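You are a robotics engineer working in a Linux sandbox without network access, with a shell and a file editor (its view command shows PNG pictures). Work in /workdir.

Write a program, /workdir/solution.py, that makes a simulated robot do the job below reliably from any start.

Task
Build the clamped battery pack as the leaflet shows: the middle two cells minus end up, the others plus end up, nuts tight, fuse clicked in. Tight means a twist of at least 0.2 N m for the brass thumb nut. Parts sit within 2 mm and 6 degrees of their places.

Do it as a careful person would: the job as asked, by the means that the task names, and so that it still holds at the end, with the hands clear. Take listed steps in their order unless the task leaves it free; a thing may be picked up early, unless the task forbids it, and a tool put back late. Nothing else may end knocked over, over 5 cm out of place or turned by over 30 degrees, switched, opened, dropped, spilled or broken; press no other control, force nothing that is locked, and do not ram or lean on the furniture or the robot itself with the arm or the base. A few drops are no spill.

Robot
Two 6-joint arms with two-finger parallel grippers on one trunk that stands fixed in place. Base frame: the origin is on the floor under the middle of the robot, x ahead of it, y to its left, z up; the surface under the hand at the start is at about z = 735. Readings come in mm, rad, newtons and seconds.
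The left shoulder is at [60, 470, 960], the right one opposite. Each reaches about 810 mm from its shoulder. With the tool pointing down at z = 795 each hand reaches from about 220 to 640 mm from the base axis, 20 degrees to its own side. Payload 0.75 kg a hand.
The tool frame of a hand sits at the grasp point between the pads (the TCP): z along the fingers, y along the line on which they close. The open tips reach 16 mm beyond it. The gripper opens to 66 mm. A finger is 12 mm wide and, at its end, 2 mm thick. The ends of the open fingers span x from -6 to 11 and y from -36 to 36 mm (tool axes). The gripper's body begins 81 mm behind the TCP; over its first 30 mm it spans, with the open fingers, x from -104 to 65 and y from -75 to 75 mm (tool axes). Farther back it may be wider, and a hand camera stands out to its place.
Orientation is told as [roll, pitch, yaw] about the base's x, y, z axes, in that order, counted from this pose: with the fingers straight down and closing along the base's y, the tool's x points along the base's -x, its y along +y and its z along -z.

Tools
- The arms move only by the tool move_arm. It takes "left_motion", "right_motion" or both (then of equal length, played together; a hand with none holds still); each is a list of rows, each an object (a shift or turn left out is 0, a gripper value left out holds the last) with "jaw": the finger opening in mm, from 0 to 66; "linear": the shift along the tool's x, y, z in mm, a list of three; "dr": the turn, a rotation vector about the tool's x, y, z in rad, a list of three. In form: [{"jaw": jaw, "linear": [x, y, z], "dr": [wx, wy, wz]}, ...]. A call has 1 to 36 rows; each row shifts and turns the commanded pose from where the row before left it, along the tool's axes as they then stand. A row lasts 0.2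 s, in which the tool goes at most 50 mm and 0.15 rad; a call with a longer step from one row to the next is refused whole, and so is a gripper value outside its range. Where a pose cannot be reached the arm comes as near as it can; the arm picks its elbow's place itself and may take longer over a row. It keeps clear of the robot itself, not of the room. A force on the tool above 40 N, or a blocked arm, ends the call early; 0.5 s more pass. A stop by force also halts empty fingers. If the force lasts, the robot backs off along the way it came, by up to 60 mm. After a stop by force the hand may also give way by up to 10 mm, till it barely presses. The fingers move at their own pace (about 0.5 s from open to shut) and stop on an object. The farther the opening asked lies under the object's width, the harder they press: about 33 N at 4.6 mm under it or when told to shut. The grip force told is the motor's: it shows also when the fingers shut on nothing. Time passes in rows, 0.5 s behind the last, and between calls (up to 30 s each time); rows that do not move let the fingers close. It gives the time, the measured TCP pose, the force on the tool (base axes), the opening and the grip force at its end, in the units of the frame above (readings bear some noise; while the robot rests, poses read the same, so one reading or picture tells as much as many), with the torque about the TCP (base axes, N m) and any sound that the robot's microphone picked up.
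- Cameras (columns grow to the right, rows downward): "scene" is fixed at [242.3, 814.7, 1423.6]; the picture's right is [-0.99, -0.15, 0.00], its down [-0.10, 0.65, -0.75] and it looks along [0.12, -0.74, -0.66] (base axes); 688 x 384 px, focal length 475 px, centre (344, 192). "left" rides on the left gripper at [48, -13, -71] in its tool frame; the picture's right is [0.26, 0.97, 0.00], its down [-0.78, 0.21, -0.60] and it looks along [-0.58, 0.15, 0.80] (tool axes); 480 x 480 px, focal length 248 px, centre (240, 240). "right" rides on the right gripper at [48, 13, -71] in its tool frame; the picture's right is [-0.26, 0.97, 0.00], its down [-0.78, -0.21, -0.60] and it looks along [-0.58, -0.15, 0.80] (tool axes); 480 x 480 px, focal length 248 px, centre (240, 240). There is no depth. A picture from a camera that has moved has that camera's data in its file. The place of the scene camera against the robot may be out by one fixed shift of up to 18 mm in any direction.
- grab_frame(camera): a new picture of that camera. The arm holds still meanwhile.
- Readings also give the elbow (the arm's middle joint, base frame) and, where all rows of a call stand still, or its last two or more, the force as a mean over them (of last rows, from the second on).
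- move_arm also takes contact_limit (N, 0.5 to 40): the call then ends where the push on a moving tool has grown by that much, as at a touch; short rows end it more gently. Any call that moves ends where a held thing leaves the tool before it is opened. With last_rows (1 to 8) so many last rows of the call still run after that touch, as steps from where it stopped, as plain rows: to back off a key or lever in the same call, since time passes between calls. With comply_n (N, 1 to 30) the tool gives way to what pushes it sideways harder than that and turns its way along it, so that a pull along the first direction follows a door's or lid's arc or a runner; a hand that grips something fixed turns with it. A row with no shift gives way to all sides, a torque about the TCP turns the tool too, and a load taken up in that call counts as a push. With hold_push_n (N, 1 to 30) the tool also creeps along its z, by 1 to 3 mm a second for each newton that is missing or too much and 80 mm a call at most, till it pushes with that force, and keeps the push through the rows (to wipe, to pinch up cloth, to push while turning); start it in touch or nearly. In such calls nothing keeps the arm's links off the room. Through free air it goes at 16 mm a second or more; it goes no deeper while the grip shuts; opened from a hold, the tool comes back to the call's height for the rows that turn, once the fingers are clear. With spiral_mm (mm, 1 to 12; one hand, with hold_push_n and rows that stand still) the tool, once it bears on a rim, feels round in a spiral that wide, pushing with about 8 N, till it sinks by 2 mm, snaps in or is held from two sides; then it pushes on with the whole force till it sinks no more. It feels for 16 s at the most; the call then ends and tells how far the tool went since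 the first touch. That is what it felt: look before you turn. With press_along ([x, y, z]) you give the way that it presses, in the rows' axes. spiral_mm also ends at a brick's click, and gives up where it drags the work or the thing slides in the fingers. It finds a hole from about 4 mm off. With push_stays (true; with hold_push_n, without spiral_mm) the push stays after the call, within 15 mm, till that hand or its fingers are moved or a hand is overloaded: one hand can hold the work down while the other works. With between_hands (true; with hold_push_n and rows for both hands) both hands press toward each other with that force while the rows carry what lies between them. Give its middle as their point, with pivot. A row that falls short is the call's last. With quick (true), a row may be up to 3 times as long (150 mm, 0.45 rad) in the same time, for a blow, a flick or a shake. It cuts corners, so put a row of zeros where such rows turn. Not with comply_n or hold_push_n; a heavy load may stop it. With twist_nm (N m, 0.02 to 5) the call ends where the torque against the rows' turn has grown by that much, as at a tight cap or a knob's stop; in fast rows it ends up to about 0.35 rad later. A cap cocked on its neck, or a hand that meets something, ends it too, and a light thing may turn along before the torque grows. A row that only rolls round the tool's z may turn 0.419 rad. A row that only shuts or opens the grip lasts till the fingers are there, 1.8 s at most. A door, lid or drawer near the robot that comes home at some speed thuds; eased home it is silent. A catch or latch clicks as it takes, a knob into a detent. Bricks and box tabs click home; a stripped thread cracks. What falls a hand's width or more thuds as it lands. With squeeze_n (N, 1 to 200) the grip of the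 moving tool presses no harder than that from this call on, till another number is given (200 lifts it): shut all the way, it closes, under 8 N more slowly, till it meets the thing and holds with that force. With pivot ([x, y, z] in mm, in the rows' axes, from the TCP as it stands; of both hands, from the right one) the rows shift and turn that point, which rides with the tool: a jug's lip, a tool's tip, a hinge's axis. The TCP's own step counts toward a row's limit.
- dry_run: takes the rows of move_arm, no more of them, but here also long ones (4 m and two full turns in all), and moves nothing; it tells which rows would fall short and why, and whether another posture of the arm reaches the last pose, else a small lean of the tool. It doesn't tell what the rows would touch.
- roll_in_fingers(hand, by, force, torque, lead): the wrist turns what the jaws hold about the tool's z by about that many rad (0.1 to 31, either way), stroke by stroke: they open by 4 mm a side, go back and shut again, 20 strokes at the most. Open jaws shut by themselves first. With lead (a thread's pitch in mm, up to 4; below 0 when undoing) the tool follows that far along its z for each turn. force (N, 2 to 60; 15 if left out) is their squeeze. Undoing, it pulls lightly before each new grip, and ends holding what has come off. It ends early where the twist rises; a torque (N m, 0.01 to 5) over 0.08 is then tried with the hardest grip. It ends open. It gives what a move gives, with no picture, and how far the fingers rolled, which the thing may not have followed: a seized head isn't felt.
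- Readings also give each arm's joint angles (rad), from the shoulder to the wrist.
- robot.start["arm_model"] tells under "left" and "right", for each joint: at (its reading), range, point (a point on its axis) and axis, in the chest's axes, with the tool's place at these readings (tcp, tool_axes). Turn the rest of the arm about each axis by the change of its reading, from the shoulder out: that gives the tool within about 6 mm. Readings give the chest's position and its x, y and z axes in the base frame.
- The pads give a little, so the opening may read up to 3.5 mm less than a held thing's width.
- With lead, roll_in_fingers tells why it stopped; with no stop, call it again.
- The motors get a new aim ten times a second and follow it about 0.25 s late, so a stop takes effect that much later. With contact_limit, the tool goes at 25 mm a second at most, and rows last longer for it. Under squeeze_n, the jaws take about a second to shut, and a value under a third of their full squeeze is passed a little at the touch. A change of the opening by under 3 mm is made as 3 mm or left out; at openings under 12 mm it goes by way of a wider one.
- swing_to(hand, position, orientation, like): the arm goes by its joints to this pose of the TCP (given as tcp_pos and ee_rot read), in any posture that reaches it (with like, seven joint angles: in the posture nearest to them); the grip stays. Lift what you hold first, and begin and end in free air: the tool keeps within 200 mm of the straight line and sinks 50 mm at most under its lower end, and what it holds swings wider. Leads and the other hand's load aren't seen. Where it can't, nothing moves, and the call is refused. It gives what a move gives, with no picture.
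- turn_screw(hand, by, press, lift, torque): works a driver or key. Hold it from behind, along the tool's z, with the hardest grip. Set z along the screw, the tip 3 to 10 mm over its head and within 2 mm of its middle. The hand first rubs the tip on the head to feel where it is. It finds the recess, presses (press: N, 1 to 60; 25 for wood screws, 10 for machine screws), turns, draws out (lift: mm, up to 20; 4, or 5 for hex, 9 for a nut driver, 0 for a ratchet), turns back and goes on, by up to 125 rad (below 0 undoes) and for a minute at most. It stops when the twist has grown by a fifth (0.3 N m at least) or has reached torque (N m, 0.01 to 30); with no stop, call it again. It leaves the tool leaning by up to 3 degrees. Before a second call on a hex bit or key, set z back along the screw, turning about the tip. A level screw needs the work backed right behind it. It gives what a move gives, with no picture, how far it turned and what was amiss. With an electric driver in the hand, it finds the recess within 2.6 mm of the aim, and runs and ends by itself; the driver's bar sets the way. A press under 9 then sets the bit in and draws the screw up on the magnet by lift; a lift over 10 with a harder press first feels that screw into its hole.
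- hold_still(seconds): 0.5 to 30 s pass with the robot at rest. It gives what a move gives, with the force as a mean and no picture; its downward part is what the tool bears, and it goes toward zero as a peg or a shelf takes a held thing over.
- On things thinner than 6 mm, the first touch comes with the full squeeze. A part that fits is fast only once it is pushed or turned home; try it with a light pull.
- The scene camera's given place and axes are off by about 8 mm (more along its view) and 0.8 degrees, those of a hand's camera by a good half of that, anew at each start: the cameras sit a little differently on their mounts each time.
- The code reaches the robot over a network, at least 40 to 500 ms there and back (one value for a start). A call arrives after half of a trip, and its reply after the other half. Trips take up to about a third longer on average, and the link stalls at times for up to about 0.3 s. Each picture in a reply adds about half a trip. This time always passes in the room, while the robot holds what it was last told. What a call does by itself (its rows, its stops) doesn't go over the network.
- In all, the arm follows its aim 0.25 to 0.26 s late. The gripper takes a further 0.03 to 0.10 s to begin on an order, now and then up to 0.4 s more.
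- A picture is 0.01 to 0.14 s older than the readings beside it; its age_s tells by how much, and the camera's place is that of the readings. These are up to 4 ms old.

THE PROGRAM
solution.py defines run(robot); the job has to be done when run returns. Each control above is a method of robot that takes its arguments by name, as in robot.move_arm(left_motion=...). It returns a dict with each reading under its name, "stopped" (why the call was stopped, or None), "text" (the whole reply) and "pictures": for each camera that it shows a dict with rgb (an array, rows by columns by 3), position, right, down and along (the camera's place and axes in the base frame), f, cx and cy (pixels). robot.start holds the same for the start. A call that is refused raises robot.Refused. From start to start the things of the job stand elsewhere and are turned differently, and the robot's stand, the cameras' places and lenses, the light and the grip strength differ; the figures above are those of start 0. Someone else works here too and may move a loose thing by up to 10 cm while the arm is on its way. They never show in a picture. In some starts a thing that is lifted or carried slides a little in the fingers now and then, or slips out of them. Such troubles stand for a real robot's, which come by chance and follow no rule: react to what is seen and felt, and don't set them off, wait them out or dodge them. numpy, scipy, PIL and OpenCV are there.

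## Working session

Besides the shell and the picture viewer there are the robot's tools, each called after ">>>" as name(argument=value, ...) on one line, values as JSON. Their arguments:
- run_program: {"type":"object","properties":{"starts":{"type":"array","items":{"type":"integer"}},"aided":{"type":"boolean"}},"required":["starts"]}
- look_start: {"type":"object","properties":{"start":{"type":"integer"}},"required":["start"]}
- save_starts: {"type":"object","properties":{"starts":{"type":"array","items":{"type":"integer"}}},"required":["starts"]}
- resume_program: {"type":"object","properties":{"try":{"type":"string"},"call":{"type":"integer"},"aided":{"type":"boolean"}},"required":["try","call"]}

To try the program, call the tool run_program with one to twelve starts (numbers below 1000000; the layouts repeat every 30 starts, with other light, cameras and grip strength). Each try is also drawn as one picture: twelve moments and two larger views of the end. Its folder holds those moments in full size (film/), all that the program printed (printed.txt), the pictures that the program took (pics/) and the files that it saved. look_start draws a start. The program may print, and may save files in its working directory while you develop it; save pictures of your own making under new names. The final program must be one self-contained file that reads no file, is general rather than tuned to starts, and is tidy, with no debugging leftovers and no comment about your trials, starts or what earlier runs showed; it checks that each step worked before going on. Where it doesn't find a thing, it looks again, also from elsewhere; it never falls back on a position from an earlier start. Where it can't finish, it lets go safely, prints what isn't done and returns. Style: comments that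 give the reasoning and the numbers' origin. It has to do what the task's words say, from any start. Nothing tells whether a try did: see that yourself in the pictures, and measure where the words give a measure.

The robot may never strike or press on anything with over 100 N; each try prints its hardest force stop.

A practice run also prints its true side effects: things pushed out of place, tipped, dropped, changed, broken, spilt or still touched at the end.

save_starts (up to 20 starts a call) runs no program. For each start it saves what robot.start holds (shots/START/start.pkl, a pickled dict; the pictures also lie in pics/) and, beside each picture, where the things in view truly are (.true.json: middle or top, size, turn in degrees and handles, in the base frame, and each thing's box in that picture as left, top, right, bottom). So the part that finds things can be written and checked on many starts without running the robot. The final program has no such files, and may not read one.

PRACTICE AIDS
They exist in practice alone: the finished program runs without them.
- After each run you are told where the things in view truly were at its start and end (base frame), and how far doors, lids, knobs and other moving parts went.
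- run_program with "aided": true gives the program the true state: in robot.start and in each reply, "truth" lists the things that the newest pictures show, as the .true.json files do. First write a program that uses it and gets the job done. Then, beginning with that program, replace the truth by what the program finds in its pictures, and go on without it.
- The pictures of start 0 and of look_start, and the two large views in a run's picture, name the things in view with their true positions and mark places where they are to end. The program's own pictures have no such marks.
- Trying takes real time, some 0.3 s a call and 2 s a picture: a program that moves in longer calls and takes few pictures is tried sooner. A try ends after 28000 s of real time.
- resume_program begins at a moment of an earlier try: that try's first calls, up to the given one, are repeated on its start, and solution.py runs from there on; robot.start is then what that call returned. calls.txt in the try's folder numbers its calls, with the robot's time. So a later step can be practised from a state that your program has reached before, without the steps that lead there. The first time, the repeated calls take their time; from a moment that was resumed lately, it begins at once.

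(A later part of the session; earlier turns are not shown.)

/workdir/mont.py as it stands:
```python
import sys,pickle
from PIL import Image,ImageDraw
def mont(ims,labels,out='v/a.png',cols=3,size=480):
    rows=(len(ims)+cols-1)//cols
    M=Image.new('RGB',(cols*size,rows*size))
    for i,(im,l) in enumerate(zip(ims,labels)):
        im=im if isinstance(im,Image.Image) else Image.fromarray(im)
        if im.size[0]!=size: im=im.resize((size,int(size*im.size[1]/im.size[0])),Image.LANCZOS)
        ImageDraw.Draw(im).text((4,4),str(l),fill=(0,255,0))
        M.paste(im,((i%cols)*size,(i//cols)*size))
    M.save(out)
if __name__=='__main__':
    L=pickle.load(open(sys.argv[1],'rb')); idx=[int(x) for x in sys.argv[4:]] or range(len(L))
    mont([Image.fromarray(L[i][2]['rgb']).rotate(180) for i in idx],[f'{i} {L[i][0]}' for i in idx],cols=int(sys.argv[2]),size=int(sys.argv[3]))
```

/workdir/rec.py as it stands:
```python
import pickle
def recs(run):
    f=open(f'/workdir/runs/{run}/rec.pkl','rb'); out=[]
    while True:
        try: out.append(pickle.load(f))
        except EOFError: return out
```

>>> run_program(starts=[173,174,175,176,177,178,179,180,181,182,183,184])

```text
start 173: the program ran to its end; ended at 1474 s after 855 calls; force stops 0; side effects: none; picture: runs/045_start173/film.png
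truly, at the start (base frame, mm): pack base middle [529.0, 87.0, 786.0], turned 163.0 degrees; narrow copper plate middle [305.0, 403.0, 749.0], turned -81.0 degrees; wide copper plate middle [313.0, 354.0, 749.0], turned -81.0 degrees; wide copper plate middle [324.0, 287.0, 749.0], turned -81.0 degrees; narrow copper plate middle [332.0, 233.0, 749.0], turned -81.0 degrees; lower cell frame middle [336.0, 122.0, 741.0], turned -147.0 degrees; pack cell middle [314.0, -41.0, 771.0], turned -73.0 degrees; pack cell middle [366.0, -69.0, 771.0], turned -73.0 degrees; pack cell middle [338.0, -121.0, 771.0], turned -73.0 degrees; pack cell middle [354.0, -29.0, 771.0], turned -73.0 degrees; pack cell middle [326.0, -81.0, 771.0], turned -73.0 degrees; pack cell middle [379.0, -109.0, 771.0], turned -73.0 degrees; spacer sleeve middle [440.0, -29.0, 758.0], turned -3.0 degrees; spacer sleeve middle [541.0, -58.0, 758.0], turned 157.0 degrees; upper cell frame middle [475.0, 290.0, 740.0], turned -82.0 degrees; terminal plate middle [598.0, 229.0, 744.0], turned 99.0 degrees
truly, at the end (base frame, mm): pack base middle [296.0, 78.0, 786.0], turned 89.0 degrees; lower cell frame middle [296.0, 77.0, 755.0], turned 89.0 degrees; spacer sleeve middle [295.0, 27.0, 784.0], turned 41.0 degrees; spacer sleeve middle [297.0, 128.0, 784.0], turned 88.0 degrees; upper cell frame middle [296.0, 77.0, 811.0], turned 89.0 degrees; terminal plate middle [295.0, 78.0, 827.0], turned 89.0 degrees; brass thumb nut middle [297.0, 128.0, 832.0], turned 31.0 degrees; brass thumb nut middle [295.0, 28.0, 833.0], turned -135.0 degrees; yellow fuse middle [295.0, 77.0, 842.0], turned -89.0 degrees; cell block middle [346.0, -75.0, 746.0], turned -73.0 degrees; plate rest middle [319.0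, 315.0, 741.0], turned 9.0 degrees; fuse stand middle [505.0, -155.0, 742.0], turned -90.0 degrees; swab tube middle [365.0, 475.0, 773.0], turned -90.0 degrees
The pack is built, its nuts are tight and the fuse is in.

start 174: the program ran to its end; ended at 2682 s after 1566 calls; force stops 0; side effects: none; picture: runs/045_start174/film.png
truly, at the start (base frame, mm): pack base middle [459.0, 80.0, 786.0], turned -79.0 degrees; narrow copper plate middle [313.0, 296.0, 749.0], turned -78.0 degrees; wide copper plate middle [324.0, 247.0, 749.0], turned -78.0 degrees; wide copper plate middle [338.0, 180.0, 749.0], turned -78.0 degrees; narrow copper plate middle [349.0, 127.0, 749.0], turned -78.0 degrees; lower cell frame middle [430.0, 327.0, 741.0], turned -86.0 degrees; pack cell middle [349.0, -61.0, 771.0], turned -98.0 degrees; pack cell middle [385.0, -108.0, 771.0], turned -98.0 degrees; pack cell middle [337.0, -144.0, 771.0], turned -98.0 degrees; pack cell middle [391.0, -67.0, 771.0], turned -98.0 degrees; pack cell middle [343.0, -102.0, 771.0], turned -98.0 degrees; pack cell middle [379.0, -150.0, 771.0], turned -98.0 degrees; spacer sleeve middle [279.0, -21.0, 758.0], turned -69.0 degrees; spacer sleeve middle [371.0, 7.0, 758.0], turned -68.0 degrees; upper cell frame middle [642.0, 225.0, 740.0], turned -111.0 degrees; terminal plate middle [630.0, 83.0, 744.0], turned -145.0 degrees
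truly, at the end (base frame, mm): pack base middle [411.0, 46.0, 786.0], turned 60.0 degrees; lower cell frame middle [411.0, 46.0, 757.0], turned -120.0 degrees; pack cell middle [413.0, 73.0, 782.0], turned -132.0 degrees; pack cell middle [401.0, 52.0, 783.0], turned 51.0 degrees; pack cell middle [389.0, 32.0, 781.0], turned -64.0 degrees; spacer sleeve middle [386.0, 3.0, 787.0], turned -119.0 degrees; spacer sleeve middle [436.0, 90.0, 784.0], turned 37.0 degrees; upper cell frame middle [411.0, 47.0, 813.0], turned 60.0 degrees; terminal plate middle [412.0, 47.0, 829.0], turned 60.0 degrees; brass thumb nut middle [386.0, 3.0, 836.0], turned -68.0 degrees; brass thumb nut middle [436.0, 90.0, 833.0], turned 45.0 degrees; yellow fuse middle [412.0, 47.0, 844.0], turned -120.0 degrees; cell block middle [365.0, -108.0, 746.0], turned -98.0 degrees; plate rest middle [337.0, 208.0, 741.0], turned 15.0 degrees; swab tube middle [365.0, 475.0, 773.0], turned -90.0 degrees; blue shipping box left front ear middle [354.0, -389.0, 736.0], turned to -0.0 degrees (shut 90.0, open 0.0)
truly, parts that move: blue shipping box left front ear turns from 90 (shut) to 0 (open) degrees: -0 at the start, -0 to -0 on the way, -0 at the end
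Trouble: the upper frame does not go in.
Trouble: the upper frame does not go in.
Trouble: the upper frame does not go in.
Trouble: the right arm stopped in row 15 (right hand): the held thing left the tool; the commanded pose is now the measured one.
Trouble: the pack is not where it was.
Trouble: the right arm stopped in row 8 (right hand): the held thing left the tool; the commanded pose is now the measured one.
Trouble: the left arm stopped in row 7 (left hand): the held thing left the tool; the commanded pose is now the measured one.
Trouble: the right arm stopped in row 3 (right hand): the held thing left the tool; the commanded pose is now the measured one.
The pack is built, its nuts are tight and the fuse is in.

start 175: the program ran to its end; ended at 1451 s after 837 calls; force stops 0; side effects: none; picture: runs/045_start175/film.png
truly, at the start (base frame, mm): pack base middle [396.0, 45.0, 786.0], turned 179.0 degrees; narrow copper plate middle [325.0, 327.0, 749.0], turned -100.0 degrees; wide copper plate middle [316.0, 277.0, 749.0], turned -100.0 degrees; wide copper plate middle [304.0, 210.0, 749.0], turned -100.0 degrees; narrow copper plate middle [294.0, 157.0, 749.0], turned -100.0 degrees; lower cell frame middle [411.0, 322.0, 741.0], turned -98.0 degrees; pack cell middle [377.0, -53.0, 771.0], turned -99.0 degrees; pack cell middle [411.0, -101.0, 771.0], turned -99.0 degrees; pack cell middle [363.0, -136.0, 771.0], turned -99.0 degrees; pack cell middle [418.0, -60.0, 771.0], turned -99.0 degrees; pack cell middle [370.0, -94.0, 771.0], turned -99.0 degrees; pack cell middle [405.0, -143.0, 771.0], turned -99.0 degrees; spacer sleeve middle [498.0, -165.0, 758.0], turned 145.0 degrees; spacer sleeve middle [309.0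, -53.0, 758.0], turned 128.0 degrees; upper cell frame middle [604.0, 235.0, 740.0], turned -91.0 degrees; terminal plate middle [515.0, 127.0, 744.0], turned 89.0 degrees
truly, at the end (base frame, mm): pack base middle [305.0, 33.0, 786.0], turned -91.0 degrees; lower cell frame middle [306.0, 32.0, 755.0], turned -91.0 degrees; pack cell middle [294.0, 57.0, 781.0], turned -77.0 degrees; pack cell middle [293.0, 9.0, 781.0], turned -25.0 degrees; pack cell middle [294.0, 33.0, 781.0], turned -124.0 degrees; spacer sleeve middle [305.0, -17.0, 784.0], turned -37.0 degrees; upper cell frame middle [306.0, 32.0, 811.0], turned -91.0 degrees; terminal plate middle [306.0, 32.0, 827.0], turned -91.0 degrees; brass thumb nut middle [307.0, 82.0, 833.0], turned 144.0 degrees; brass thumb nut middle [304.0, -17.0, 833.0], turned -42.0 degrees; yellow fuse middle [306.0, 32.0, 843.0], turned -91.0 degrees; plate rest middle [309.0, 238.0, 741.0], turned -10.0 degrees; cell block middle [391.0, -97.0, 746.0], turned -99.0 degrees; fuse stand middle [559.0, -73.0, 742.0], turned -97.0 degrees; blue shipping box left front ear middle [354.0, -389.0, 736.0], turned to -0.0 degrees (shut 90.0, open 0.0); swab tube middle [365.0, 475.0, 773.0], turned -90.0 degrees
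truly, parts that move: blue shipping box left front ear turns from 90 (shut) to 0 (open) degrees: -0 at the start, -0 to -0 on the way, -0 at the end
The pack is built, its nuts are tight and the fuse is in.

start 176: the program ran to its end; ended at 1482 s after 843 calls; force stops 0; side effects: none; picture: runs/045_start176/film.png
truly, at the start (base frame, mm): pack base middle [372.0, 0.0, 786.0], turned 142.0 degrees; narrow copper plate middle [372.0, 301.0, 749.0], turned -98.0 degrees; wide copper plate middle [365.0, 251.0, 749.0], turned -98.0 degrees; wide copper plate middle [355.0, 184.0, 749.0], turned -98.0 degrees; narrow copper plate middle [347.0, 130.0, 749.0], turned -98.0 degrees; lower cell frame middle [615.0, 175.0, 741.0], turned -72.0 degrees; pack cell middle [322.0, -100.0, 771.0], turned -91.0 degrees; pack cell middle [363.0, -143.0, 771.0], turned -91.0 degrees; pack cell middle [321.0, -184.0, 771.0], turned -91.0 degrees; pack cell middle [364.0, -101.0, 771.0], turned -91.0 degrees; pack cell middle [321.0, -142.0, 771.0], turned -91.0 degrees; pack cell middle [363.0, -185.0, 771.0], turned -91.0 degrees; spacer sleeve middle [599.0, -97.0, 758.0], turned -2.0 degrees; spacer sleeve middle [263.0, -22.0, 758.0], turned 170.0 degrees; upper cell frame middle [516.0, 193.0, 740.0], turned -80.0 degrees; terminal plate middle [587.0, 21.0, 744.0], turned -85.0 degrees
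truly, at the end (base frame, mm): pack base middle [347.0, 13.0, 786.0], turned -113.0 degrees; lower cell frame middle [347.0, 12.0, 755.0], turned -113.0 degrees; pack cell middle [346.0, 39.0, 781.0], turned -87.0 degrees; pack cell middle [327.0, -5.0, 781.0], turned -46.0 degrees; pack cell middle [336.0, 17.0, 781.0], turned -91.0 degrees; spacer sleeve middle [327.0, -33.0, 784.0], turned 22.0 degrees; spacer sleeve middle [366.0, 58.0, 784.0], turned -101.0 degrees; upper cell frame middle [347.0, 12.0, 811.0], turned -113.0 degrees; terminal plate middle [347.0, 13.0, 827.0], turned -113.0 degrees; brass thumb nut middle [327.0, -33.0, 833.0], turned 160.0 degrees; brass thumb nut middle [366.0, 59.0, 833.0], turned -35.0 degrees; yellow fuse middle [347.0, 12.0, 843.0], turned -113.0 degrees; plate rest middle [361.0, 210.0, 741.0], turned -9.0 degrees; cell block middle [343.0, -142.0, 746.0], turned -91.0 degrees; swab tube middle [365.0, 375.0, 773.0], turned -90.0 degrees; fuse stand middle [540.0, -148.0, 742.0], turned -93.0 degrees
The pack is built, its nuts are tight and the fuse is in.

start 177: the program ran to its end; ended at 1472 s after 747 calls; force stops 0; side effects: none; picture: runs/045_start177/film.png
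truly, at the start (base frame, mm): pack base middle [438.0, 42.0, 786.0], turned 53.0 degrees; narrow copper plate middle [302.0, 312.0, 749.0], turned -80.0 degrees; wide copper plate middle [310.0, 263.0, 749.0], turned -80.0 degrees; wide copper plate middle [322.0, 196.0, 749.0], turned -80.0 degrees; narrow copper plate middle [331.0, 143.0, 749.0], turned -80.0 degrees; lower cell frame middle [294.0, -30.0, 741.0], turned 111.0 degrees; pack cell middle [330.0, -170.0, 771.0], turned -89.0 degrees; pack cell middle [373.0, -212.0, 771.0], turned -89.0 degrees; pack cell middle [332.0, -254.0, 771.0], turned -89.0 degrees; pack cell middle [372.0, -170.0, 771.0], turned -89.0 degrees; pack cell middle [331.0, -212.0, 771.0], turned -89.0 degrees; pack cell middle [374.0, -254.0, 771.0], turned -89.0 degrees; spacer sleeve middle [383.0, -98.0, 758.0], turned -153.0 degrees; spacer sleeve middle [541.0, -197.0, 758.0], turned 126.0 degrees; upper cell frame middle [538.0, 241.0, 740.0], turned -95.0 degrees; terminal plate middle [581.0, -9.0, 744.0], turned -16.0 degrees
truly, at the end (base frame, mm): pack base middle [396.0, -3.0, 786.0], turned -89.0 degrees; lower cell frame middle [396.0, -4.0, 755.0], turned -89.0 degrees; pack cell middle [384.0, 20.0, 781.0], turned -65.0 degrees; pack cell middle [385.0, -28.0, 781.0], turned -61.0 degrees; pack cell middle [384.0, -4.0, 781.0], turned -66.0 degrees; spacer sleeve middle [397.0, -53.0, 784.0], turned -7.0 degrees; upper cell frame middle [396.0, -4.0, 811.0], turned -89.0 degrees; terminal plate middle [396.0, -3.0, 827.0], turned -89.0 degrees; brass thumb nut middle [654.0, -27.0, 742.0], turned -165.0 degrees; brass thumb nut middle [395.0, 47.0, 839.0], turned 160.0 degrees; yellow fuse middle [486.0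, -189.0, 756.0], turned -91.0 degrees; plate rest middle [317.0, 224.0, 741.0], turned 10.0 degrees; cell block middle [352.0, -212.0, 746.0], turned -89.0 degrees; swab tube middle [365.0, 375.0, 773.0], turned -90.0 degrees; fuse stand middle [486.0, -189.0, 742.0], turned -91.0 degrees; colour filter middle [297.0, 410.0, 751.0], turned -90.0 degrees
Trouble: no hand can take the nut.
Trouble: no hand can take the nut.
Trouble: no hand can take the nut.
Trouble: no hand can take the nut.
Trouble: no hand can take the nut.
Trouble: no hand can take the nut.
Trouble: no hand can take the nut.
Trouble: no hand can take the nut.
Trouble: no hand can take the nut.
Trouble: no hand can take the nut.
Stopped: the nut could not be built in.
Not done: nut; fuse; making sure of tight nuts

start 178: the program ran to its end; ended at 1829 s after 994 calls; force stops 0; side effects: none; picture: runs/045_start178/film.png
truly, at the start (base frame, mm): pack base middle [592.0, 339.0, 786.0], turned -86.0 degrees; narrow copper plate middle [321.0, 408.0, 749.0], turned -76.0 degrees; wide copper plate middle [333.0, 360.0, 749.0], turned -76.0 degrees; wide copper plate middle [350.0, 294.0, 749.0], turned -76.0 degrees; narrow copper plate middle [364.0, 241.0, 749.0], turned -76.0 degrees; lower cell frame middle [363.0, 45.0, 741.0], turned -138.0 degrees; pack cell middle [281.0, -72.0, 771.0], turned -93.0 degrees; pack cell middle [321.0, -116.0, 771.0], turned -93.0 degrees; pack cell middle [277.0, -156.0, 771.0], turned -93.0 degrees; pack cell middle [323.0, -74.0, 771.0], turned -93.0 degrees; pack cell middle [279.0, -114.0, 771.0], turned -93.0 degrees; pack cell middle [319.0, -158.0, 771.0], turned -93.0 degrees; spacer sleeve middle [407.0, 144.0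, 758.0], turned -157.0 degrees; spacer sleeve middle [578.0, -39.0, 758.0], turned -158.0 degrees; upper cell frame middle [460.0, 294.0, 740.0], turned -110.0 degrees; terminal plate middle [564.0, 73.0, 744.0], turned 30.0 degrees
truly, at the end (base frame, mm): pack base middle [300.0, 60.0, 786.0], turned -91.0 degrees; lower cell frame middle [300.0, 60.0, 755.0], turned -90.0 degrees; pack cell middle [288.0, 84.0, 781.0], turned -92.0 degrees; spacer sleeve middle [301.0, 110.0, 784.0], turned 147.0 degrees; upper cell frame middle [300.0, 60.0, 811.0], turned -91.0 degrees; terminal plate middle [301.0, 60.0, 827.0], turned -91.0 degrees; brass thumb nut middle [301.0, 110.0, 833.0], turned 63.0 degrees; brass thumb nut middle [299.0, 10.0, 833.0], turned 50.0 degrees; yellow fuse middle [301.0, 59.0, 843.0], turned -91.0 degrees; cell block middle [301.0, -116.0, 746.0], turned -93.0 degrees; fuse stand middle [505.0, -155.0, 742.0], turned -90.0 degrees; plate rest middle [343.0, 321.0, 741.0], turned 14.0 degrees; swab tube middle [365.0, 475.0, 773.0], turned -90.0 degrees; copper penlight middle [535.0, -290.0, 745.0], turned -87.0 degrees; lens spray middle [365.0, 540.0, 779.0], turned -90.0 degrees; colour filter middle [297.0, 510.0, 751.0], turned -90.0 degrees
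The pack is built, its nuts are tight and the fuse is in.

start 179: the program ran to its end; ended at 1516 s after 834 calls; force stops 0; side effects: none; picture: runs/045_start179/film.png
truly, at the start (base frame, mm): pack base middle [380.0, 91.0, 786.0], turned -180.0 degrees; narrow copper plate middle [316.0, 353.0, 749.0], turned -96.0 degrees; wide copper plate middle [310.0, 303.0, 749.0], turned -96.0 degrees; wide copper plate middle [303.0, 235.0, 749.0], turned -96.0 degrees; narrow copper plate middle [297.0, 182.0, 749.0], turned -96.0 degrees; lower cell frame middle [412.0, 290.0, 741.0], turned 62.0 degrees; pack cell middle [319.0, -85.0, 771.0], turned -78.0 degrees; pack cell middle [369.0, -117.0, 771.0], turned -78.0 degrees; pack cell middle [337.0, -167.0, 771.0], turned -78.0 degrees; pack cell middle [360.0, -76.0, 771.0], turned -78.0 degrees; pack cell middle [328.0, -126.0, 771.0], turned -78.0 degrees; pack cell middle [378.0, -158.0, 771.0], turned -78.0 degrees; spacer sleeve middle [492.0, 79.0, 758.0], turned -1.0 degrees; spacer sleeve middle [477.0, 17.0, 758.0], turned 69.0 degrees; upper cell frame middle [580.0, 194.0, 740.0], turned -69.0 degrees; terminal plate middle [587.0, 48.0, 744.0], turned -31.0 degrees
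truly, at the end (base frame, mm): pack base middle [291.0, 29.0, 786.0], turned 86.0 degrees; lower cell frame middle [290.0, 28.0, 755.0], turned 85.0 degrees; pack cell middle [280.0, 54.0, 781.0], turned -79.0 degrees; pack cell middle [278.0, 30.0, 781.0], turned 97.0 degrees; pack cell middle [276.0, 6.0, 781.0], turned 31.0 degrees; spacer sleeve middle [287.0, -21.0, 784.0], turned 41.0 degrees; spacer sleeve middle [294.0, 78.0, 784.0], turned 14.0 degrees; upper cell frame middle [290.0, 29.0, 811.0], turned 85.0 degrees; terminal plate middle [290.0, 29.0, 827.0], turned 86.0 degrees; brass thumb nut middle [287.0, -21.0, 833.0], turned -47.0 degrees; brass thumb nut middle [294.0, 79.0, 832.0], turned -110.0 degrees; yellow fuse middle [290.0, 29.0, 843.0], turned -95.0 degrees; cell block middle [349.0, -122.0, 746.0], turned -78.0 degrees; plate rest middle [306.0, 263.0, 741.0], turned -6.0 degrees; fuse stand middle [582.0, -183.0, 742.0], turned -90.0 degrees; swab tube middle [365.0, 425.0, 773.0], turned -90.0 degrees
Trouble: the pack does not show past the hand.
The pack is built, its nuts are tight and the fuse is in.

start 180: the program ran to its end; ended at 1553 s after 870 calls; force stops 0; side effects: none; picture: runs/045_start180/film.png
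truly, at the start (base frame, mm): pack base middle [447.0, 146.0, 786.0], turned -80.0 degrees; narrow copper plate middle [309.0, 413.0, 749.0], turned -99.0 degrees; wide copper plate middle [301.0, 363.0, 749.0], turned -99.0 degrees; wide copper plate middle [291.0, 296.0, 749.0], turned -99.0 degrees; narrow copper plate middle [283.0, 243.0, 749.0], turned -99.0 degrees; lower cell frame middle [411.0, 349.0, 741.0], turned -101.0 degrees; pack cell middle [296.0, -1.0, 767.0], turned -105.0 degrees; pack cell middle [362.0, -98.0, 771.0], turned -83.0 degrees; pack cell middle [325.0, -144.0, 771.0], turned -83.0 degrees; pack cell middle [357.0, -56.0, 771.0], turned -83.0 degrees; pack cell middle [320.0, -103.0, 771.0], turned -83.0 degrees; pack cell middle [367.0, -139.0, 771.0], turned -83.0 degrees; spacer sleeve middle [464.0, -44.0, 758.0], turned 15.0 degrees; spacer sleeve middle [595.0, 41.0, 758.0], turned -118.0 degrees; upper cell frame middle [534.0, 332.0, 740.0], turned -77.0 degrees; terminal plate middle [567.0, 121.0, 744.0], turned 172.0 degrees
truly, at the end (base frame, mm): pack base middle [301.0, 87.0, 786.0], turned -89.0 degrees; lower cell frame middle [302.0, 87.0, 755.0], turned -89.0 degrees; pack cell middle [290.0, 111.0, 781.0], turned -87.0 degrees; spacer sleeve middle [301.0, 137.0, 784.0], turned -25.0 degrees; spacer sleeve middle [302.0, 36.0, 784.0], turned -16.0 degrees; upper cell frame middle [302.0, 87.0, 811.0], turned -89.0 degrees; terminal plate middle [302.0, 87.0, 827.0], turned -89.0 degrees; brass thumb nut middle [302.0, 37.0, 833.0], turned 131.0 degrees; brass thumb nut middle [300.0, 137.0, 833.0], turned 118.0 degrees; yellow fuse middle [302.0, 87.0, 843.0], turned -89.0 degrees; cell block middle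 [342.0, -100.0, 746.0], turned -83.0 degrees; plate rest middle [295.0, 324.0, 741.0], turned -9.0 degrees; fuse stand middle [505.0, -155.0, 742.0], turned -90.0 degrees; swab tube middle [365.0, 475.0, 773.0], turned -90.0 degrees
The pack is built, its nuts are tight and the fuse is in.

start 181: the program ran to its end; ended at 1455 s after 710 calls; force stops 0; side effects: none; picture: runs/045_start181/film.png
truly, at the start (base frame, mm): pack base middle [434.0, -116.0, 786.0], turned 9.0 degrees; narrow copper plate middle [290.0, 205.0, 749.0], turned -90.0 degrees; wide copper plate middle [290.0, 155.0, 749.0], turned -90.0 degrees; wide copper plate middle [290.0, 87.0, 749.0], turned -90.0 degrees; narrow copper plate middle [290.0, 33.0, 749.0], turned -90.0 degrees; lower cell frame middle [420.0, 156.0, 741.0], turned 75.0 degrees; pack cell middle [313.0, -244.0, 771.0], turned -100.0 degrees; pack cell middle [347.0, -293.0, 771.0], turned -100.0 degrees; pack cell middle [299.0, -327.0, 771.0], turned -100.0 degrees; pack cell middle [355.0, -251.0, 771.0], turned -100.0 degrees; pack cell middle [306.0, -286.0, 771.0], turned -100.0 degrees; pack cell middle [340.0, -334.0, 771.0], turned -100.0 degrees; spacer sleeve middle [552.0, -204.0, 758.0], turned 13.0 degrees; spacer sleeve middle [468.0, -196.0, 758.0], turned -167.0 degrees; upper cell frame middle [582.0, 50.0, 740.0], turned -67.0 degrees; terminal plate middle [606.0, -115.0, 744.0], turned -1.0 degrees
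truly, at the end (base frame, mm): pack base middle [352.0, -42.0, 765.0], turned -35.0 degrees; wide copper plate middle [344.0, -153.0, 744.0], turned 138.0 degrees; lower cell frame middle [335.0, -67.0, 767.0], turned -35.0 degrees; pack cell middle [471.0, 20.0, 744.0], turned -97.0 degrees; pack cell middle [457.0, -38.0, 744.0], turned 74.0 degrees; pack cell middle [462.0, -9.0, 744.0], turned -99.0 degrees; pack cell middle [364.0, -47.0, 749.0], turned -60.0 degrees; pack cell middle [394.0, 26.0, 744.0], turned 83.0 degrees; pack cell middle [387.0, -54.0, 747.0], turned -68.0 degrees; spacer sleeve middle [408.0, -50.0, 765.0], turned 145.0 degrees; upper cell frame middle [336.0, -145.0, 740.0], turned 138.0 degrees; terminal plate middle [606.0, -115.0, 744.0], turned -1.0 degrees; brass thumb nut middle [662.0, -191.0, 742.0], turned -70.0 degrees; brass thumb nut middle [521.0, -250.0, 742.0], turned -25.0 degrees; yellow fuse middle [463.0, -298.0, 740.0], turned 114.0 degrees; plate rest middle [290.0, 115.0, 741.0], turned 0.0 degrees
Trouble: the right arm stopped in row 5 (right hand): the held thing left the tool; the commanded pose is now the measured one.
Stopped: the narrow plate could not be built in.
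Not done: narrow plate into the upper frame; terminal plate; nut; nut; fuse; making sure of tight nuts

start 182: the program ran to its end; ended at 1222 s after 728 calls; force stops 0; side effects: none; picture: runs/045_start182/film.png
truly, at the start (base frame, mm): pack base middle [535.0, -12.0, 786.0], turned -122.0 degrees; narrow copper plate middle [468.0, 331.0, 749.0], turned -94.0 degrees; wide copper plate middle [464.0, 281.0, 749.0], turned -94.0 degrees; wide copper plate middle [459.0, 213.0, 749.0], turned -94.0 degrees; narrow copper plate middle [455.0, 159.0, 749.0], turned -94.0 degrees; lower cell frame middle [379.0, 53.0, 741.0], turned -6.0 degrees; pack cell middle [356.0, -67.0, 771.0], turned -101.0 degrees; pack cell middle [390.0, -116.0, 771.0], turned -101.0 degrees; pack cell middle [340.0, -150.0, 771.0], turned -101.0 degrees; pack cell middle [397.0, -75.0, 771.0], turned -101.0 degrees; pack cell middle [348.0, -109.0, 771.0], turned -101.0 degrees; pack cell middle [382.0, -158.0, 771.0], turned -101.0 degrees; spacer sleeve middle [552.0, 133.0, 758.0], turned 100.0 degrees; spacer sleeve middle [632.0, 104.0, 758.0], turned 102.0 degrees; upper cell frame middle [538.0, 301.0, 740.0], turned -91.0 degrees; terminal plate middle [661.0, 225.0, 744.0], turned 93.0 degrees
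truly, at the end (base frame, mm): pack base middle [348.0, 54.0, 786.0], turned 89.0 degrees; narrow copper plate middle [347.0, 77.0, 816.0], turned -91.0 degrees; wide copper plate middle [347.0, 41.0, 816.0], turned -91.0 degrees; lower cell frame middle [347.0, 53.0, 755.0], turned -91.0 degrees; spacer sleeve middle [347.0, 3.0, 784.0], turned 85.0 degrees; spacer sleeve middle [349.0, 104.0, 784.0], turned 46.0 degrees; upper cell frame middle [347.0, 53.0, 811.0], turned 89.0 degrees; terminal plate middle [661.0, 225.0, 744.0], turned 93.0 degrees; brass thumb nut middle [563.0, -128.0, 742.0], turned -168.0 degrees; brass thumb nut middle [659.0, -80.0, 742.0], turned 15.0 degrees; yellow fuse middle [458.0, -177.0, 742.0], turned -178.0 degrees; cell block middle [369.0, -112.0, 746.0], turned -101.0 degrees; fuse stand middle [485.0, -192.0, 742.0], turned -105.0 degrees; plate rest middle [461.0, 241.0, 741.0], turned -4.0 degrees; blue shipping box left front ear middle [404.0, -439.0, 736.0], turned to -0.0 degrees (shut 90.0, open 0.0); copper penlight middle [585.0, -340.0, 745.0], turned -87.0 degrees
truly, parts that move: blue shipping box left front ear turns from 90 (shut) to 0 (open) degrees: -0 at the start, -0 to -0 on the way, -0 at the end
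Stopped: the narrow plate could not be built in.
Not done: narrow plate into the upper frame; terminal plate; nut; nut; fuse; making sure of tight nuts

start 183: the program ran to its end; ended at 1527 s after 862 calls; force stops 0; side effects: none; picture: runs/045_start183/film.png
truly, at the start (base frame, mm): pack base middle [420.0, 165.0, 786.0], turned 103.0 degrees; narrow copper plate middle [320.0, 312.0, 749.0], turned -89.0 degrees; wide copper plate middle [320.0, 262.0, 749.0], turned -89.0 degrees; wide copper plate middle [321.0, 194.0, 749.0], turned -89.0 degrees; narrow copper plate middle [322.0, 140.0, 749.0], turned -89.0 degrees; lower cell frame middle [424.0, -2.0, 741.0], turned -157.0 degrees; pack cell middle [358.0, -170.0, 771.0], turned -71.0 degrees; pack cell middle [412.0, -197.0, 771.0], turned -71.0 degrees; pack cell middle [385.0, -250.0, 771.0], turned -71.0 degrees; pack cell middle [398.0, -157.0, 771.0], turned -71.0 degrees; pack cell middle [372.0, -210.0, 771.0], turned -71.0 degrees; pack cell middle [425.0, -236.0, 771.0], turned -71.0 degrees; spacer sleeve middle [556.0, -228.0, 758.0], turned -34.0 degrees; spacer sleeve middle [398.0, -102.0, 758.0], turned -152.0 degrees; upper cell frame middle [554.0, 204.0, 740.0], turned -108.0 degrees; terminal plate middle [582.0, -4.0, 744.0], turned -48.0 degrees
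truly, at the end (base frame, mm): pack base middle [308.0, -25.0, 786.0], turned 89.0 degrees; lower cell frame middle [308.0, -25.0, 755.0], turned 89.0 degrees; pack cell middle [296.0, 0.0, 781.0], turned -68.0 degrees; spacer sleeve middle [308.0, 25.0, 784.0], turned -11.0 degrees; spacer sleeve middle [307.0, -74.0, 784.0], turned -86.0 degrees; upper cell frame middle [308.0, -24.0, 811.0], turned 89.0 degrees; terminal plate middle [307.0, -25.0, 827.0], turned 89.0 degrees; brass thumb nut middle [307.0, -75.0, 833.0], turned -144.0 degrees; brass thumb nut middle [309.0, 25.0, 833.0], turned -32.0 degrees; yellow fuse middle [307.0, -25.0, 843.0], turned 90.0 degrees; cell block middle [392.0, -203.0, 746.0], turned -71.0 degrees; plate rest middle [321.0, 222.0, 741.0], turned 1.0 degrees; fuse stand middle [499.0, -238.0, 742.0], turned -80.0 degrees; swab tube middle [365.0, 375.0, 773.0], turned -90.0 degrees; colour filter middle [297.0, 410.0, 751.0], turned -90.0 degrees; lens spray middle [365.0, 440.0, 779.0], turned -90.0 degrees
The pack is built, its nuts are tight and the fuse is in.

start 184: the program ran to its end; ended at 2109 s after 1046 calls; force stops 0; side effects: none; picture: runs/045_start184/film.png
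truly, at the start (base frame, mm): pack base middle [424.0, -24.0, 786.0], turned -84.0 degrees; narrow copper plate middle [319.0, 285.0, 749.0], turned -82.0 degrees; wide copper plate middle [326.0, 236.0, 749.0], turned -82.0 degrees; wide copper plate middle [336.0, 169.0, 749.0], turned -82.0 degrees; narrow copper plate middle [344.0, 115.0, 749.0], turned -82.0 degrees; lower cell frame middle [428.0, 245.0, 741.0], turned -85.0 degrees; pack cell middle [403.0, -152.0, 771.0], turned -108.0 degrees; pack cell middle [431.0, -205.0, 771.0], turned -108.0 degrees; pack cell middle [378.0, -232.0, 771.0], turned -108.0 degrees; pack cell middle [444.0, -165.0, 771.0], turned -108.0 degrees; pack cell middle [391.0, -192.0, 771.0], turned -108.0 degrees; pack cell middle [418.0, -245.0, 771.0], turned -108.0 degrees; spacer sleeve middle [547.0, -192.0, 758.0], turned 11.0 degrees; spacer sleeve middle [293.0, -194.0, 758.0], turned -130.0 degrees; upper cell frame middle [556.0, 190.0, 740.0], turned -91.0 degrees; terminal plate middle [580.0, 40.0, 744.0], turned -116.0 degrees
truly, at the end (base frame, mm): pack base middle [305.0, -20.0, 786.0], turned -96.0 degrees; lower cell frame middle [305.0, -20.0, 755.0], turned -96.0 degrees; spacer sleeve middle [299.0, -70.0, 784.0], turned 77.0 degrees; upper cell frame middle [306.0, -20.0, 811.0], turned -96.0 degrees; terminal plate middle [304.0, -20.0, 827.0], turned -96.0 degrees; brass thumb nut middle [299.0, -70.0, 832.0], turned 39.0 degrees; brass thumb nut middle [310.0, 30.0, 833.0], turned 71.0 degrees; yellow fuse middle [304.0, -20.0, 843.0], turned -96.0 degrees; plate rest middle [332.0, 196.0, 741.0], turned 8.0 degrees; cell block middle [411.0, -198.0, 746.0], turned -108.0 degrees; swab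 tube middle [365.0, 375.0, 773.0], turned -90.0 degrees
Trouble: a nut does not get tight.
The pack is built, its nuts are tight and the fuse is in.
```

```bash
cd /workdir; ls runs/045_start182 runs/045_start182/pics | head -30; ls runs/045_start182/pics | wc -l; head -c 1500 runs/045_start182/calls.txt; cat sh.py; cat runs/045_start182/pics/$(ls runs/045_start182/pics | grep json | tail -1)
```

```text
runs/045_start182:
calls.txt
film
film.png
pics
printed.txt
solution.py

runs/045_start182/pics:
000_left.json
000_left.png
000_right.json
000_right.png
000_scene.json
000_scene.png
007_left.json
007_left.png
009_left.json
009_left.png
011_left.json
011_left.png
015_left.json
015_left.png
019_left.json
019_left.png
022_left.json
022_left.png
026_left.json
026_left.png
030_left.json
344
1 1.9 s swing_to
2 3.8 s swing_to
3 4.7 s swing_to
4 7.2 s move_arm
5 8.2 s move_arm
6 8.3 s grab_frame
7 9.4 s move_arm
8 9.5 s grab_frame
9 10.6 s move_arm
10 10.7 s grab_frame
11 11.7 s swing_to
12 13.3 s move_arm
13 13.4 s grab_frame
14 14.2 s swing_to
15 18.7 s move_arm
16 18.8 s grab_frame
17 19.6 s swing_to
18 23.1 s move_arm
19 23.1 s grab_frame
20 24.0 s swing_to
21 27.6 s move_arm
22 27.7 s grab_frame
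23 28.6 s swing_to
24 32.8 s move_arm
25 32.9 s grab_frame
26 33.8 s swing_to
27 41.6 s move_arm
28 43.2 s move_arm
29 43.2 s grab_frame
30 44.1 s swing_to
31 48.9 s move_arm
32 49.0 s grab_frame
33 55.3 s move_arm
34 56.1 s swing_to
35 60.3 s move_arm
36 61.5 s move_arm
37 61.6 s grab_frame
38 62.6 s move_arm
39 62.7 s grab_frame
40 63.8 s move_arm
41 63.9 s grab_frame
42 65.0 s swing_to
43 66.8 s move_arm
44 66.8 s grab_frame
45 67.7 s swing_to
46 72.7 s move_arm
47 72.8 s grab_frame
48 73.7 s swing_to
49 76.1 s move_arm
50 76.2 s grab_frame
51 77.0 s swing_to
52 82.1 s move_arm
53 82.2 s grab_frame
54 83.0 s swing_to
55 86.0 s move_arm
56 86.1 s grab_frame
57 87.0 s swing_to
58 89.4 s move_arm
59 89.5 s grab_frame
60 90.4 s swing_to
61 95.8 s move_arm
62 95.9 s grab_frame
63 131.3 s move_arm
64 132.2 s swing_to
65 137.8 s move_arm
66 137.9 s grab_frame
67 140.2 s move_arm
68 141.2 s move_arm
69 141.3 s grab_frame
70 143.1 s move_arm
71 144.0 s swing_to
72 149.2 s move_arm
73 149.3 s grab_frame
74 150.9 s move_arm
75 152.5 s move_arm
76 153.6 s move_arm
77 154.6 s moimport sys,glob,os,cv2,numpy as np
from rec import recs
from mont import mont
def files(run):
    d=f'/workdir/runs/{run}'; g=[r for r in recs(run) if r[1]=='grab_frame']
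    p=sorted(glob.glob(d+'/pics/*.png'),key=lambda p:int(os.path.basename(p).split('_')[0])); p=[x for x in p if not os.path.basename(x).startswith('000')][-len(g):]
    return {r[0]:x for r,x in zip(g,p)}
if __name__=='__main__':
    # sh.py run n,n,n [x y side] [cols] : upright raw pictures
    F=files(sys.argv[1]); ns=[int(x) for x in sys.argv[2].split(',')]; ns=[min(F,key=lambda k:abs(k-n)) for n in ns]
    x,y,s=(int(v) for v in sys.argv[3:6]) if len(sys.argv)>5 else (0,0,480)
    cols=int(sys.argv[6]) if len(sys.argv)>6 else min(len(ns),4 if len(ns)>6 else 3); size=min(520,1500//cols)
    mont([cv2.resize(cv2.imread(F[n])[::-1,::-1,::-1][y:y+s,x:x+s],(size,size),interpolation=cv2.INTER_CUBIC) for n in ns],ns,'v/a.png',cols,size)
{"position": [324.7, 122.5, 952.8], "right": [0.9421, 0.331, -0.0543], "down": [0.2824, -0.6955, 0.6607], "along": [0.181, -0.6377, -0.7487], "f": 248.2, "cx": 240.0, "cy": 240.0, "age_s": 0.046}
```

View /workdir/runs/045_start182/film.png

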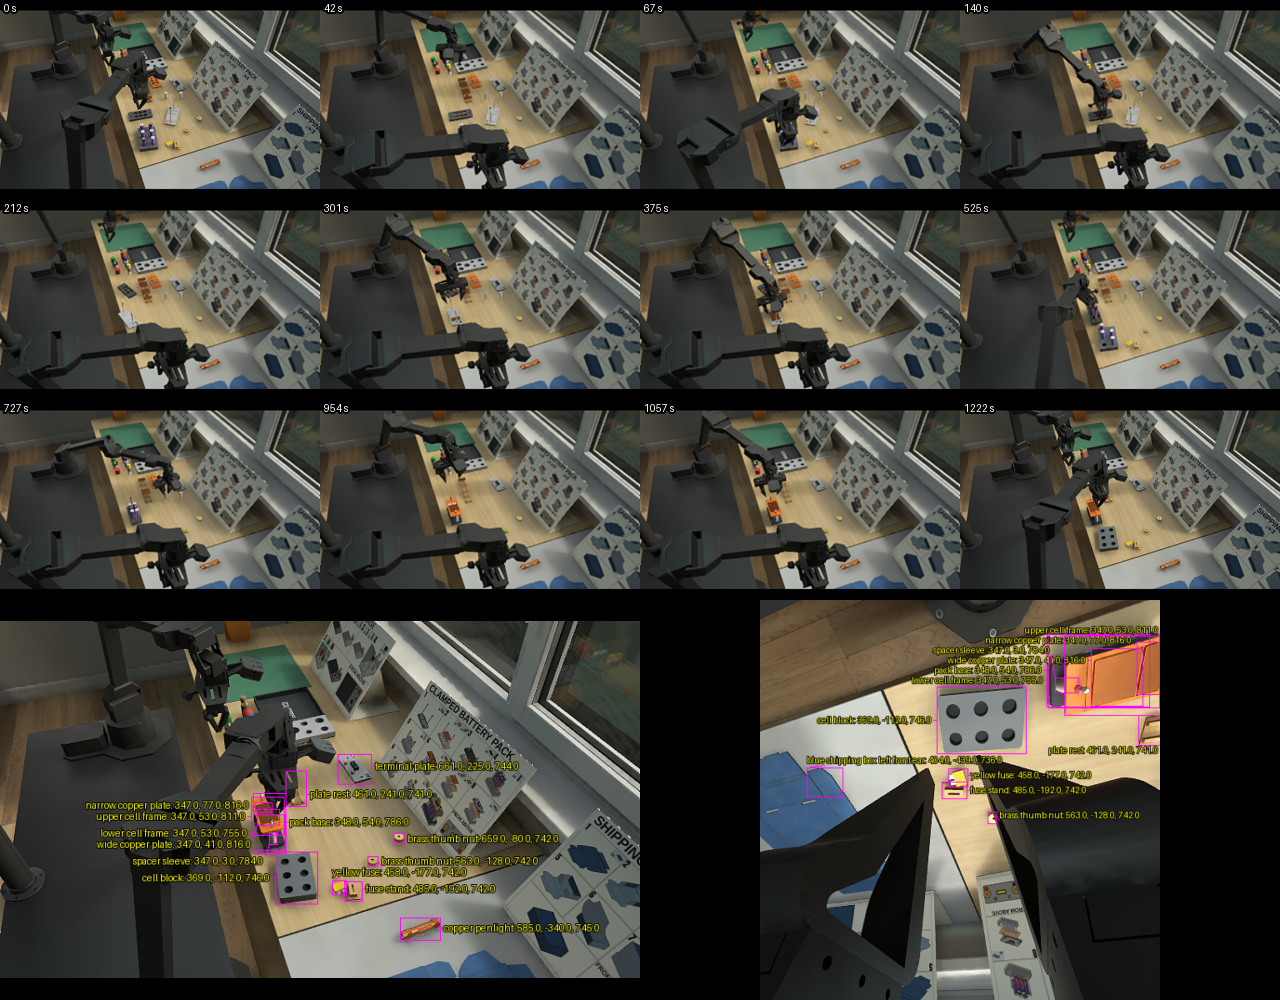

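View /workdir/runs/045_start181/film.png

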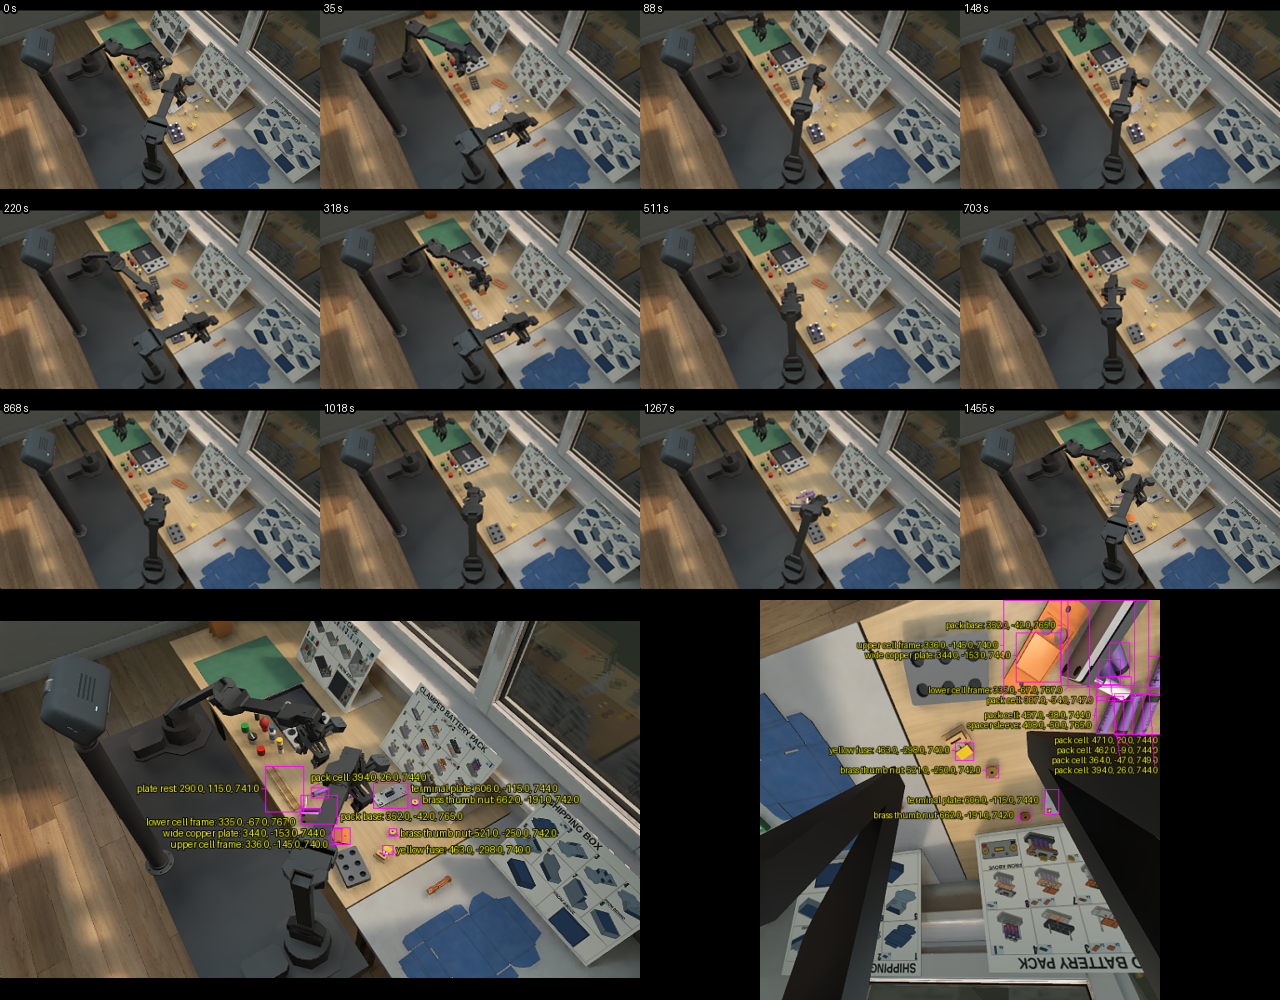

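```bash
cd /workdir && cat > sp.py <<'E'
import sys,glob,os,cv2,numpy as np
from mont import mont
run=sys.argv[1]; a,b=map(int,sys.argv[2].split('-')); stride=int(sys.argv[3]) if len(sys.argv)>3 else 1; cols=int(sys.argv[4]) if len(sys.argv)>4 else 6
out=sys.argv[5] if len(sys.argv)>5 else 'v/a.png'
P=sorted(glob.glob(f'runs/{run}/pics/*.png'),key=lambda p:int(os.path.basename(p).split('_')[0]))
P=[p for p in P if a<=int(os.path.basename(p).split('_')[0])<=b][::stride]
size=1560//cols
mont([cv2.resize(cv2.imread(p)[::-1,::-1,::-1],(size,size),interpolation=cv2.INTER_AREA) for p in P],[os.path.basename(p)[:-4] for p in P],out,cols,size)
print(len(P))
E
ls runs/045_start182/pics/*.png | xargs -n1 basename | sort -n | tail -50 | tr '\n' ' '; echo; tail -150 runs/045_start182/calls.txt | awk '{printf "%s:%s:%s ",$1,$2,substr($4,1,1)}'; echo; ls runs/045_start181/pics/*.png | xargs -n1 basename | sort -n | tail -70 | tr '\n' ' '; echo;  tail -230 runs/045_start181/calls.txt | awk '{printf "%s:%d:%s ",$1,$2,substr($4,1,1)}'
```

```text
527_left.png 532_left.png 535_left.png 537_left.png 540_left.png 543_left.png 547_left.png 550_left.png 554_left.png 559_left.png 562_left.png 565_left.png 567_left.png 570_left.png 573_left.png 580_left.png 583_left.png 587_left.png 592_left.png 595_left.png 598_left.png 600_left.png 603_left.png 606_left.png 611_left.png 616_left.png 620_left.png 624_left.png 627_left.png 632_left.png 636_left.png 639_left.png 649_left.png 657_left.png 664_left.png 671_left.png 678_left.png 685_left.png 692_left.png 700_left.png 707_left.png 714_left.png 721_left.png 728_left.png 735_left.png 742_left.png 750_left.png 757_left.png 764_left.png 771_left.png 
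579:1004.0:s 580:1011.9:m 581:1012.8:m 582:1012.9:g 583:1013.8:s 584:1021.6:m 585:1027.4:m 586:1027.5:g 587:1028.8:s 588:1035.4:m 589:1035.5:g 590:1037.8:m 591:1039.4:m 592:1041.2:m 593:1043.0:m 594:1044.2:m 595:1045.4:m 596:1047.2:m 597:1048.1:s 598:1049.7:m 599:1049.8:g 600:1052.1:m 601:1053.3:m 602:1054.5:m 603:1056.4:m 604:1057.2:s 605:1058.8:m 606:1058.9:g 607:1061.2:m 608:1062.4:m 609:1063.6:m 610:1065.4:m 611:1066.2:s 612:1067.8:m 613:1067.9:g 614:1070.2:m 615:1071.4:m 616:1072.6:m 617:1074.5:m 618:1075.3:s 619:1076.9:m 620:1077.0:g 621:1079.3:m 622:1080.5:m 623:1081.7:m 624:1083.5:m 625:1084.4:s 626:1086.0:m 627:1086.1:g 628:1088.4:m 629:1089.6:m 630:1090.7:m 631:1092.5:m 632:1093.3:s 633:1095.0:m 634:1095.0:g 635:1097.3:m 636:1098.7:m 637:1099.9:m 638:1101.8:m 639:1102.6:s 640:1104.2:m 641:1104.3:g 642:1106.6:m 643:1107.8:m 644:1108.8:m 645:1110.6:m 646:1111.5:s 647:1113.1:m 648:1113.2:g 649:1115.5:m 650:1116.7:m 651:1117.7:m 652:1119.5:m 653:1120.3:s 654:1121.9:m 655:1122.0:g 656:1124.3:m 657:1125.5:m 658:1126.7:m 659:1128.5:m 660:1129.4:s 661:1131.0:m 662:1131.0:g 663:1133.3:m 664:1134.6:m 665:1135.6:m 666:1137.4:m 667:1138.2:s 668:1139.8:m 669:1139.9:g 670:1142.2:m 671:1143.2:m 672:1144.4:m 673:1146.2:m 674:1147.0:s 675:1148.7:m 676:1148.8:g 677:1151.0:m 678:1152.2:m 679:1153.5:m 680:1155.3:m 681:1156.1:s 682:1157.7:m 683:1157.8:g 684:1160.1:m 685:1161.3:m 686:1162.5:m 687:1164.3:m 688:1165.2:s 689:1166.8:m 690:1166.9:g 691:1169.2:m 692:1170.2:m 693:1171.4:m 694:1173.3:m 695:1174.2:s 696:1175.8:m 697:1175.8:g 698:1178.2:m 699:1179.4:m 700:1180.7:m 701:1182.5:m 702:1183.3:s 703:1185.0:m 704:1185.1:g 705:1187.4:m 706:1188.6:m 707:1189.8:m 708:1191.6:m 709:1192.4:s 710:1194.0:m 711:1194.1:g 712:1196.4:m 713:1197.6:m 714:1198.6:m 715:1200.5:m 716:1201.4:s 717:1203.0:m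 718:1203.1:g 719:1205.4:m 720:1206.6:m 721:1207.6:m 722:1209.4:m 723:1210.2:s 724:1215.6:m 725:1216.5:s 726:1218.1:m 727:1220.1:s 728:1221.9:s 
397_right.png 400_right.png 403_right.png 411_right.png 416_right.png 419_right.png 421_right.png 424_right.png 427_right.png 441_right.png 446_right.png 449_right.png 451_right.png 454_right.png 457_right.png 475_right.png 480_left.png 483_left.png 485_left.png 488_left.png 491_left.png 498_left.png 505_left.png 510_right.png 514_right.png 516_right.png 520_right.png 523_right.png 530_right.png 538_right.png 546_right.png 555_right.png 560_right.png 566_right.png 569_right.png 572_right.png 576_right.png 580_right.png 585_right.png 588_right.png 590_right.png 594_right.png 597_right.png 600_right.png 603_right.png 607_right.png 612_right.png 615_right.png 622_right.png 629_right.png 638_right.png 646_right.png 649_right.png 652_right.png 656_right.png 659_right.png 662_right.png 666_right.png 669_right.png 672_right.png 680_right.png 688_right.png 695_right.png 704_right.png 714_right.png 722_right.png 730_right.png 737_right.png 745_right.png 756_right.png 
481:988:m 482:989:m 483:991:m 484:993:m 485:994:m 486:995:g 487:997:m 488:998:m 489:1000:m 490:1002:m 491:1004:m 492:1005:m 493:1007:m 494:1007:g 495:1009:m 496:1011:m 497:1012:m 498:1014:m 499:1016:m 500:1017:m 501:1019:m 502:1019:g 503:1021:m 504:1023:m 505:1024:m 506:1026:m 507:1026:g 508:1028:m 509:1030:m 510:1031:m 511:1033:m 512:1034:m 513:1035:g 514:1037:m 515:1038:m 516:1039:g 517:1040:m 518:1043:m 519:1043:g 520:1045:s 521:1053:m 522:1054:m 523:1054:g 524:1055:s 525:1064:m 526:1068:m 527:1069:g 528:1071:s 529:1079:m 530:1085:m 531:1086:g 532:1089:m 533:1090:m 534:1090:g 535:1092:m 536:1093:g 537:1095:s 538:1103:m 539:1107:m 540:1107:g 541:1109:m 542:1110:m 543:1110:g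 544:1113:m 545:1114:m 546:1114:g 547:1116:m 548:1119:m 549:1119:g 550:1120:s 551:1129:m 552:1130:m 553:1130:g 554:1132:s 555:1140:m 556:1146:m 557:1146:g 558:1148:s 559:1155:m 560:1156:g 561:1158:m 562:1160:m 563:1161:m 564:1163:m 565:1164:s 566:1166:m 567:1166:g 568:1169:m 569:1171:m 570:1172:m 571:1174:m 572:1175:s 573:1177:m 574:1178:g 575:1181:m 576:1183:m 577:1185:m 578:1186:m 579:1188:m 580:1190:m 581:1191:s 582:1193:m 583:1193:g 584:1196:m 585:1197:m 586:1201:m 587:1203:m 588:1204:s 589:1207:m 590:1207:g 591:1209:s 592:1213:m 593:1213:g 594:1214:s 595:1222:m 596:1223:g 597:1224:s 598:1232:m 599:1238:m 600:1239:g 601:1240:s 602:1247:m 603:1248:g 604:1249:s 605:1257:m 606:1257:g 607:1260:s 608:1266:m 609:1266:g 610:1269:s 611:1273:m 612:1274:g 613:1276:s 614:1278:m 615:1279:g 616:1282:m 617:1283:m 618:1285:m 619:1286:m 620:1288:m 621:1289:s 622:1291:m 623:1292:g 624:1294:m 625:1296:m 626:1298:m 627:1299:m 628:1301:m 629:1302:s 630:1304:m 631:1305:g 632:1307:m 633:1309:m 634:1310:m 635:1313:m 636:1314:s 637:1316:m 638:1316:g 639:1319:m 640:1321:m 641:1323:m 642:1324:m 643:1325:m 644:1327:m 645:1328:s 646:1330:m 647:1331:g 648:1333:m 649:1336:m 650:1337:m 651:1339:m 652:1340:m 653:1343:m 654:1344:s 655:1346:m 656:1346:g 657:1349:m 658:1351:m 659:1352:m 660:1354:m 661:1356:m 662:1357:s 663:1359:m 664:1359:g 665:1362:m 666:1364:m 667:1365:m 668:1367:m 669:1369:m 670:1370:s 671:1372:m 672:1372:g 673:1375:m 674:1376:m 675:1378:m 676:1380:m 677:1381:s 678:1383:m 679:1383:g 680:1386:m 681:1387:m 682:1389:m 683:1391:m 684:1392:s 685:1400:m 686:1403:m 687:1403:g 688:1406:m 689:1408:m 690:1410:m 691:1411:m 692:1413:m 693:1415:m 694:1416:s 695:1424:m 696:1426:m 697:1427:g 698:1429:m 699:1431:m 700:1433:m 701:1435:m 702:1436:m 703:1438:m 704:1444:m 705:1445:s 706:1447:m 707:1448:s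 708:1450:m 709:1453:s 710:1454:s 
```

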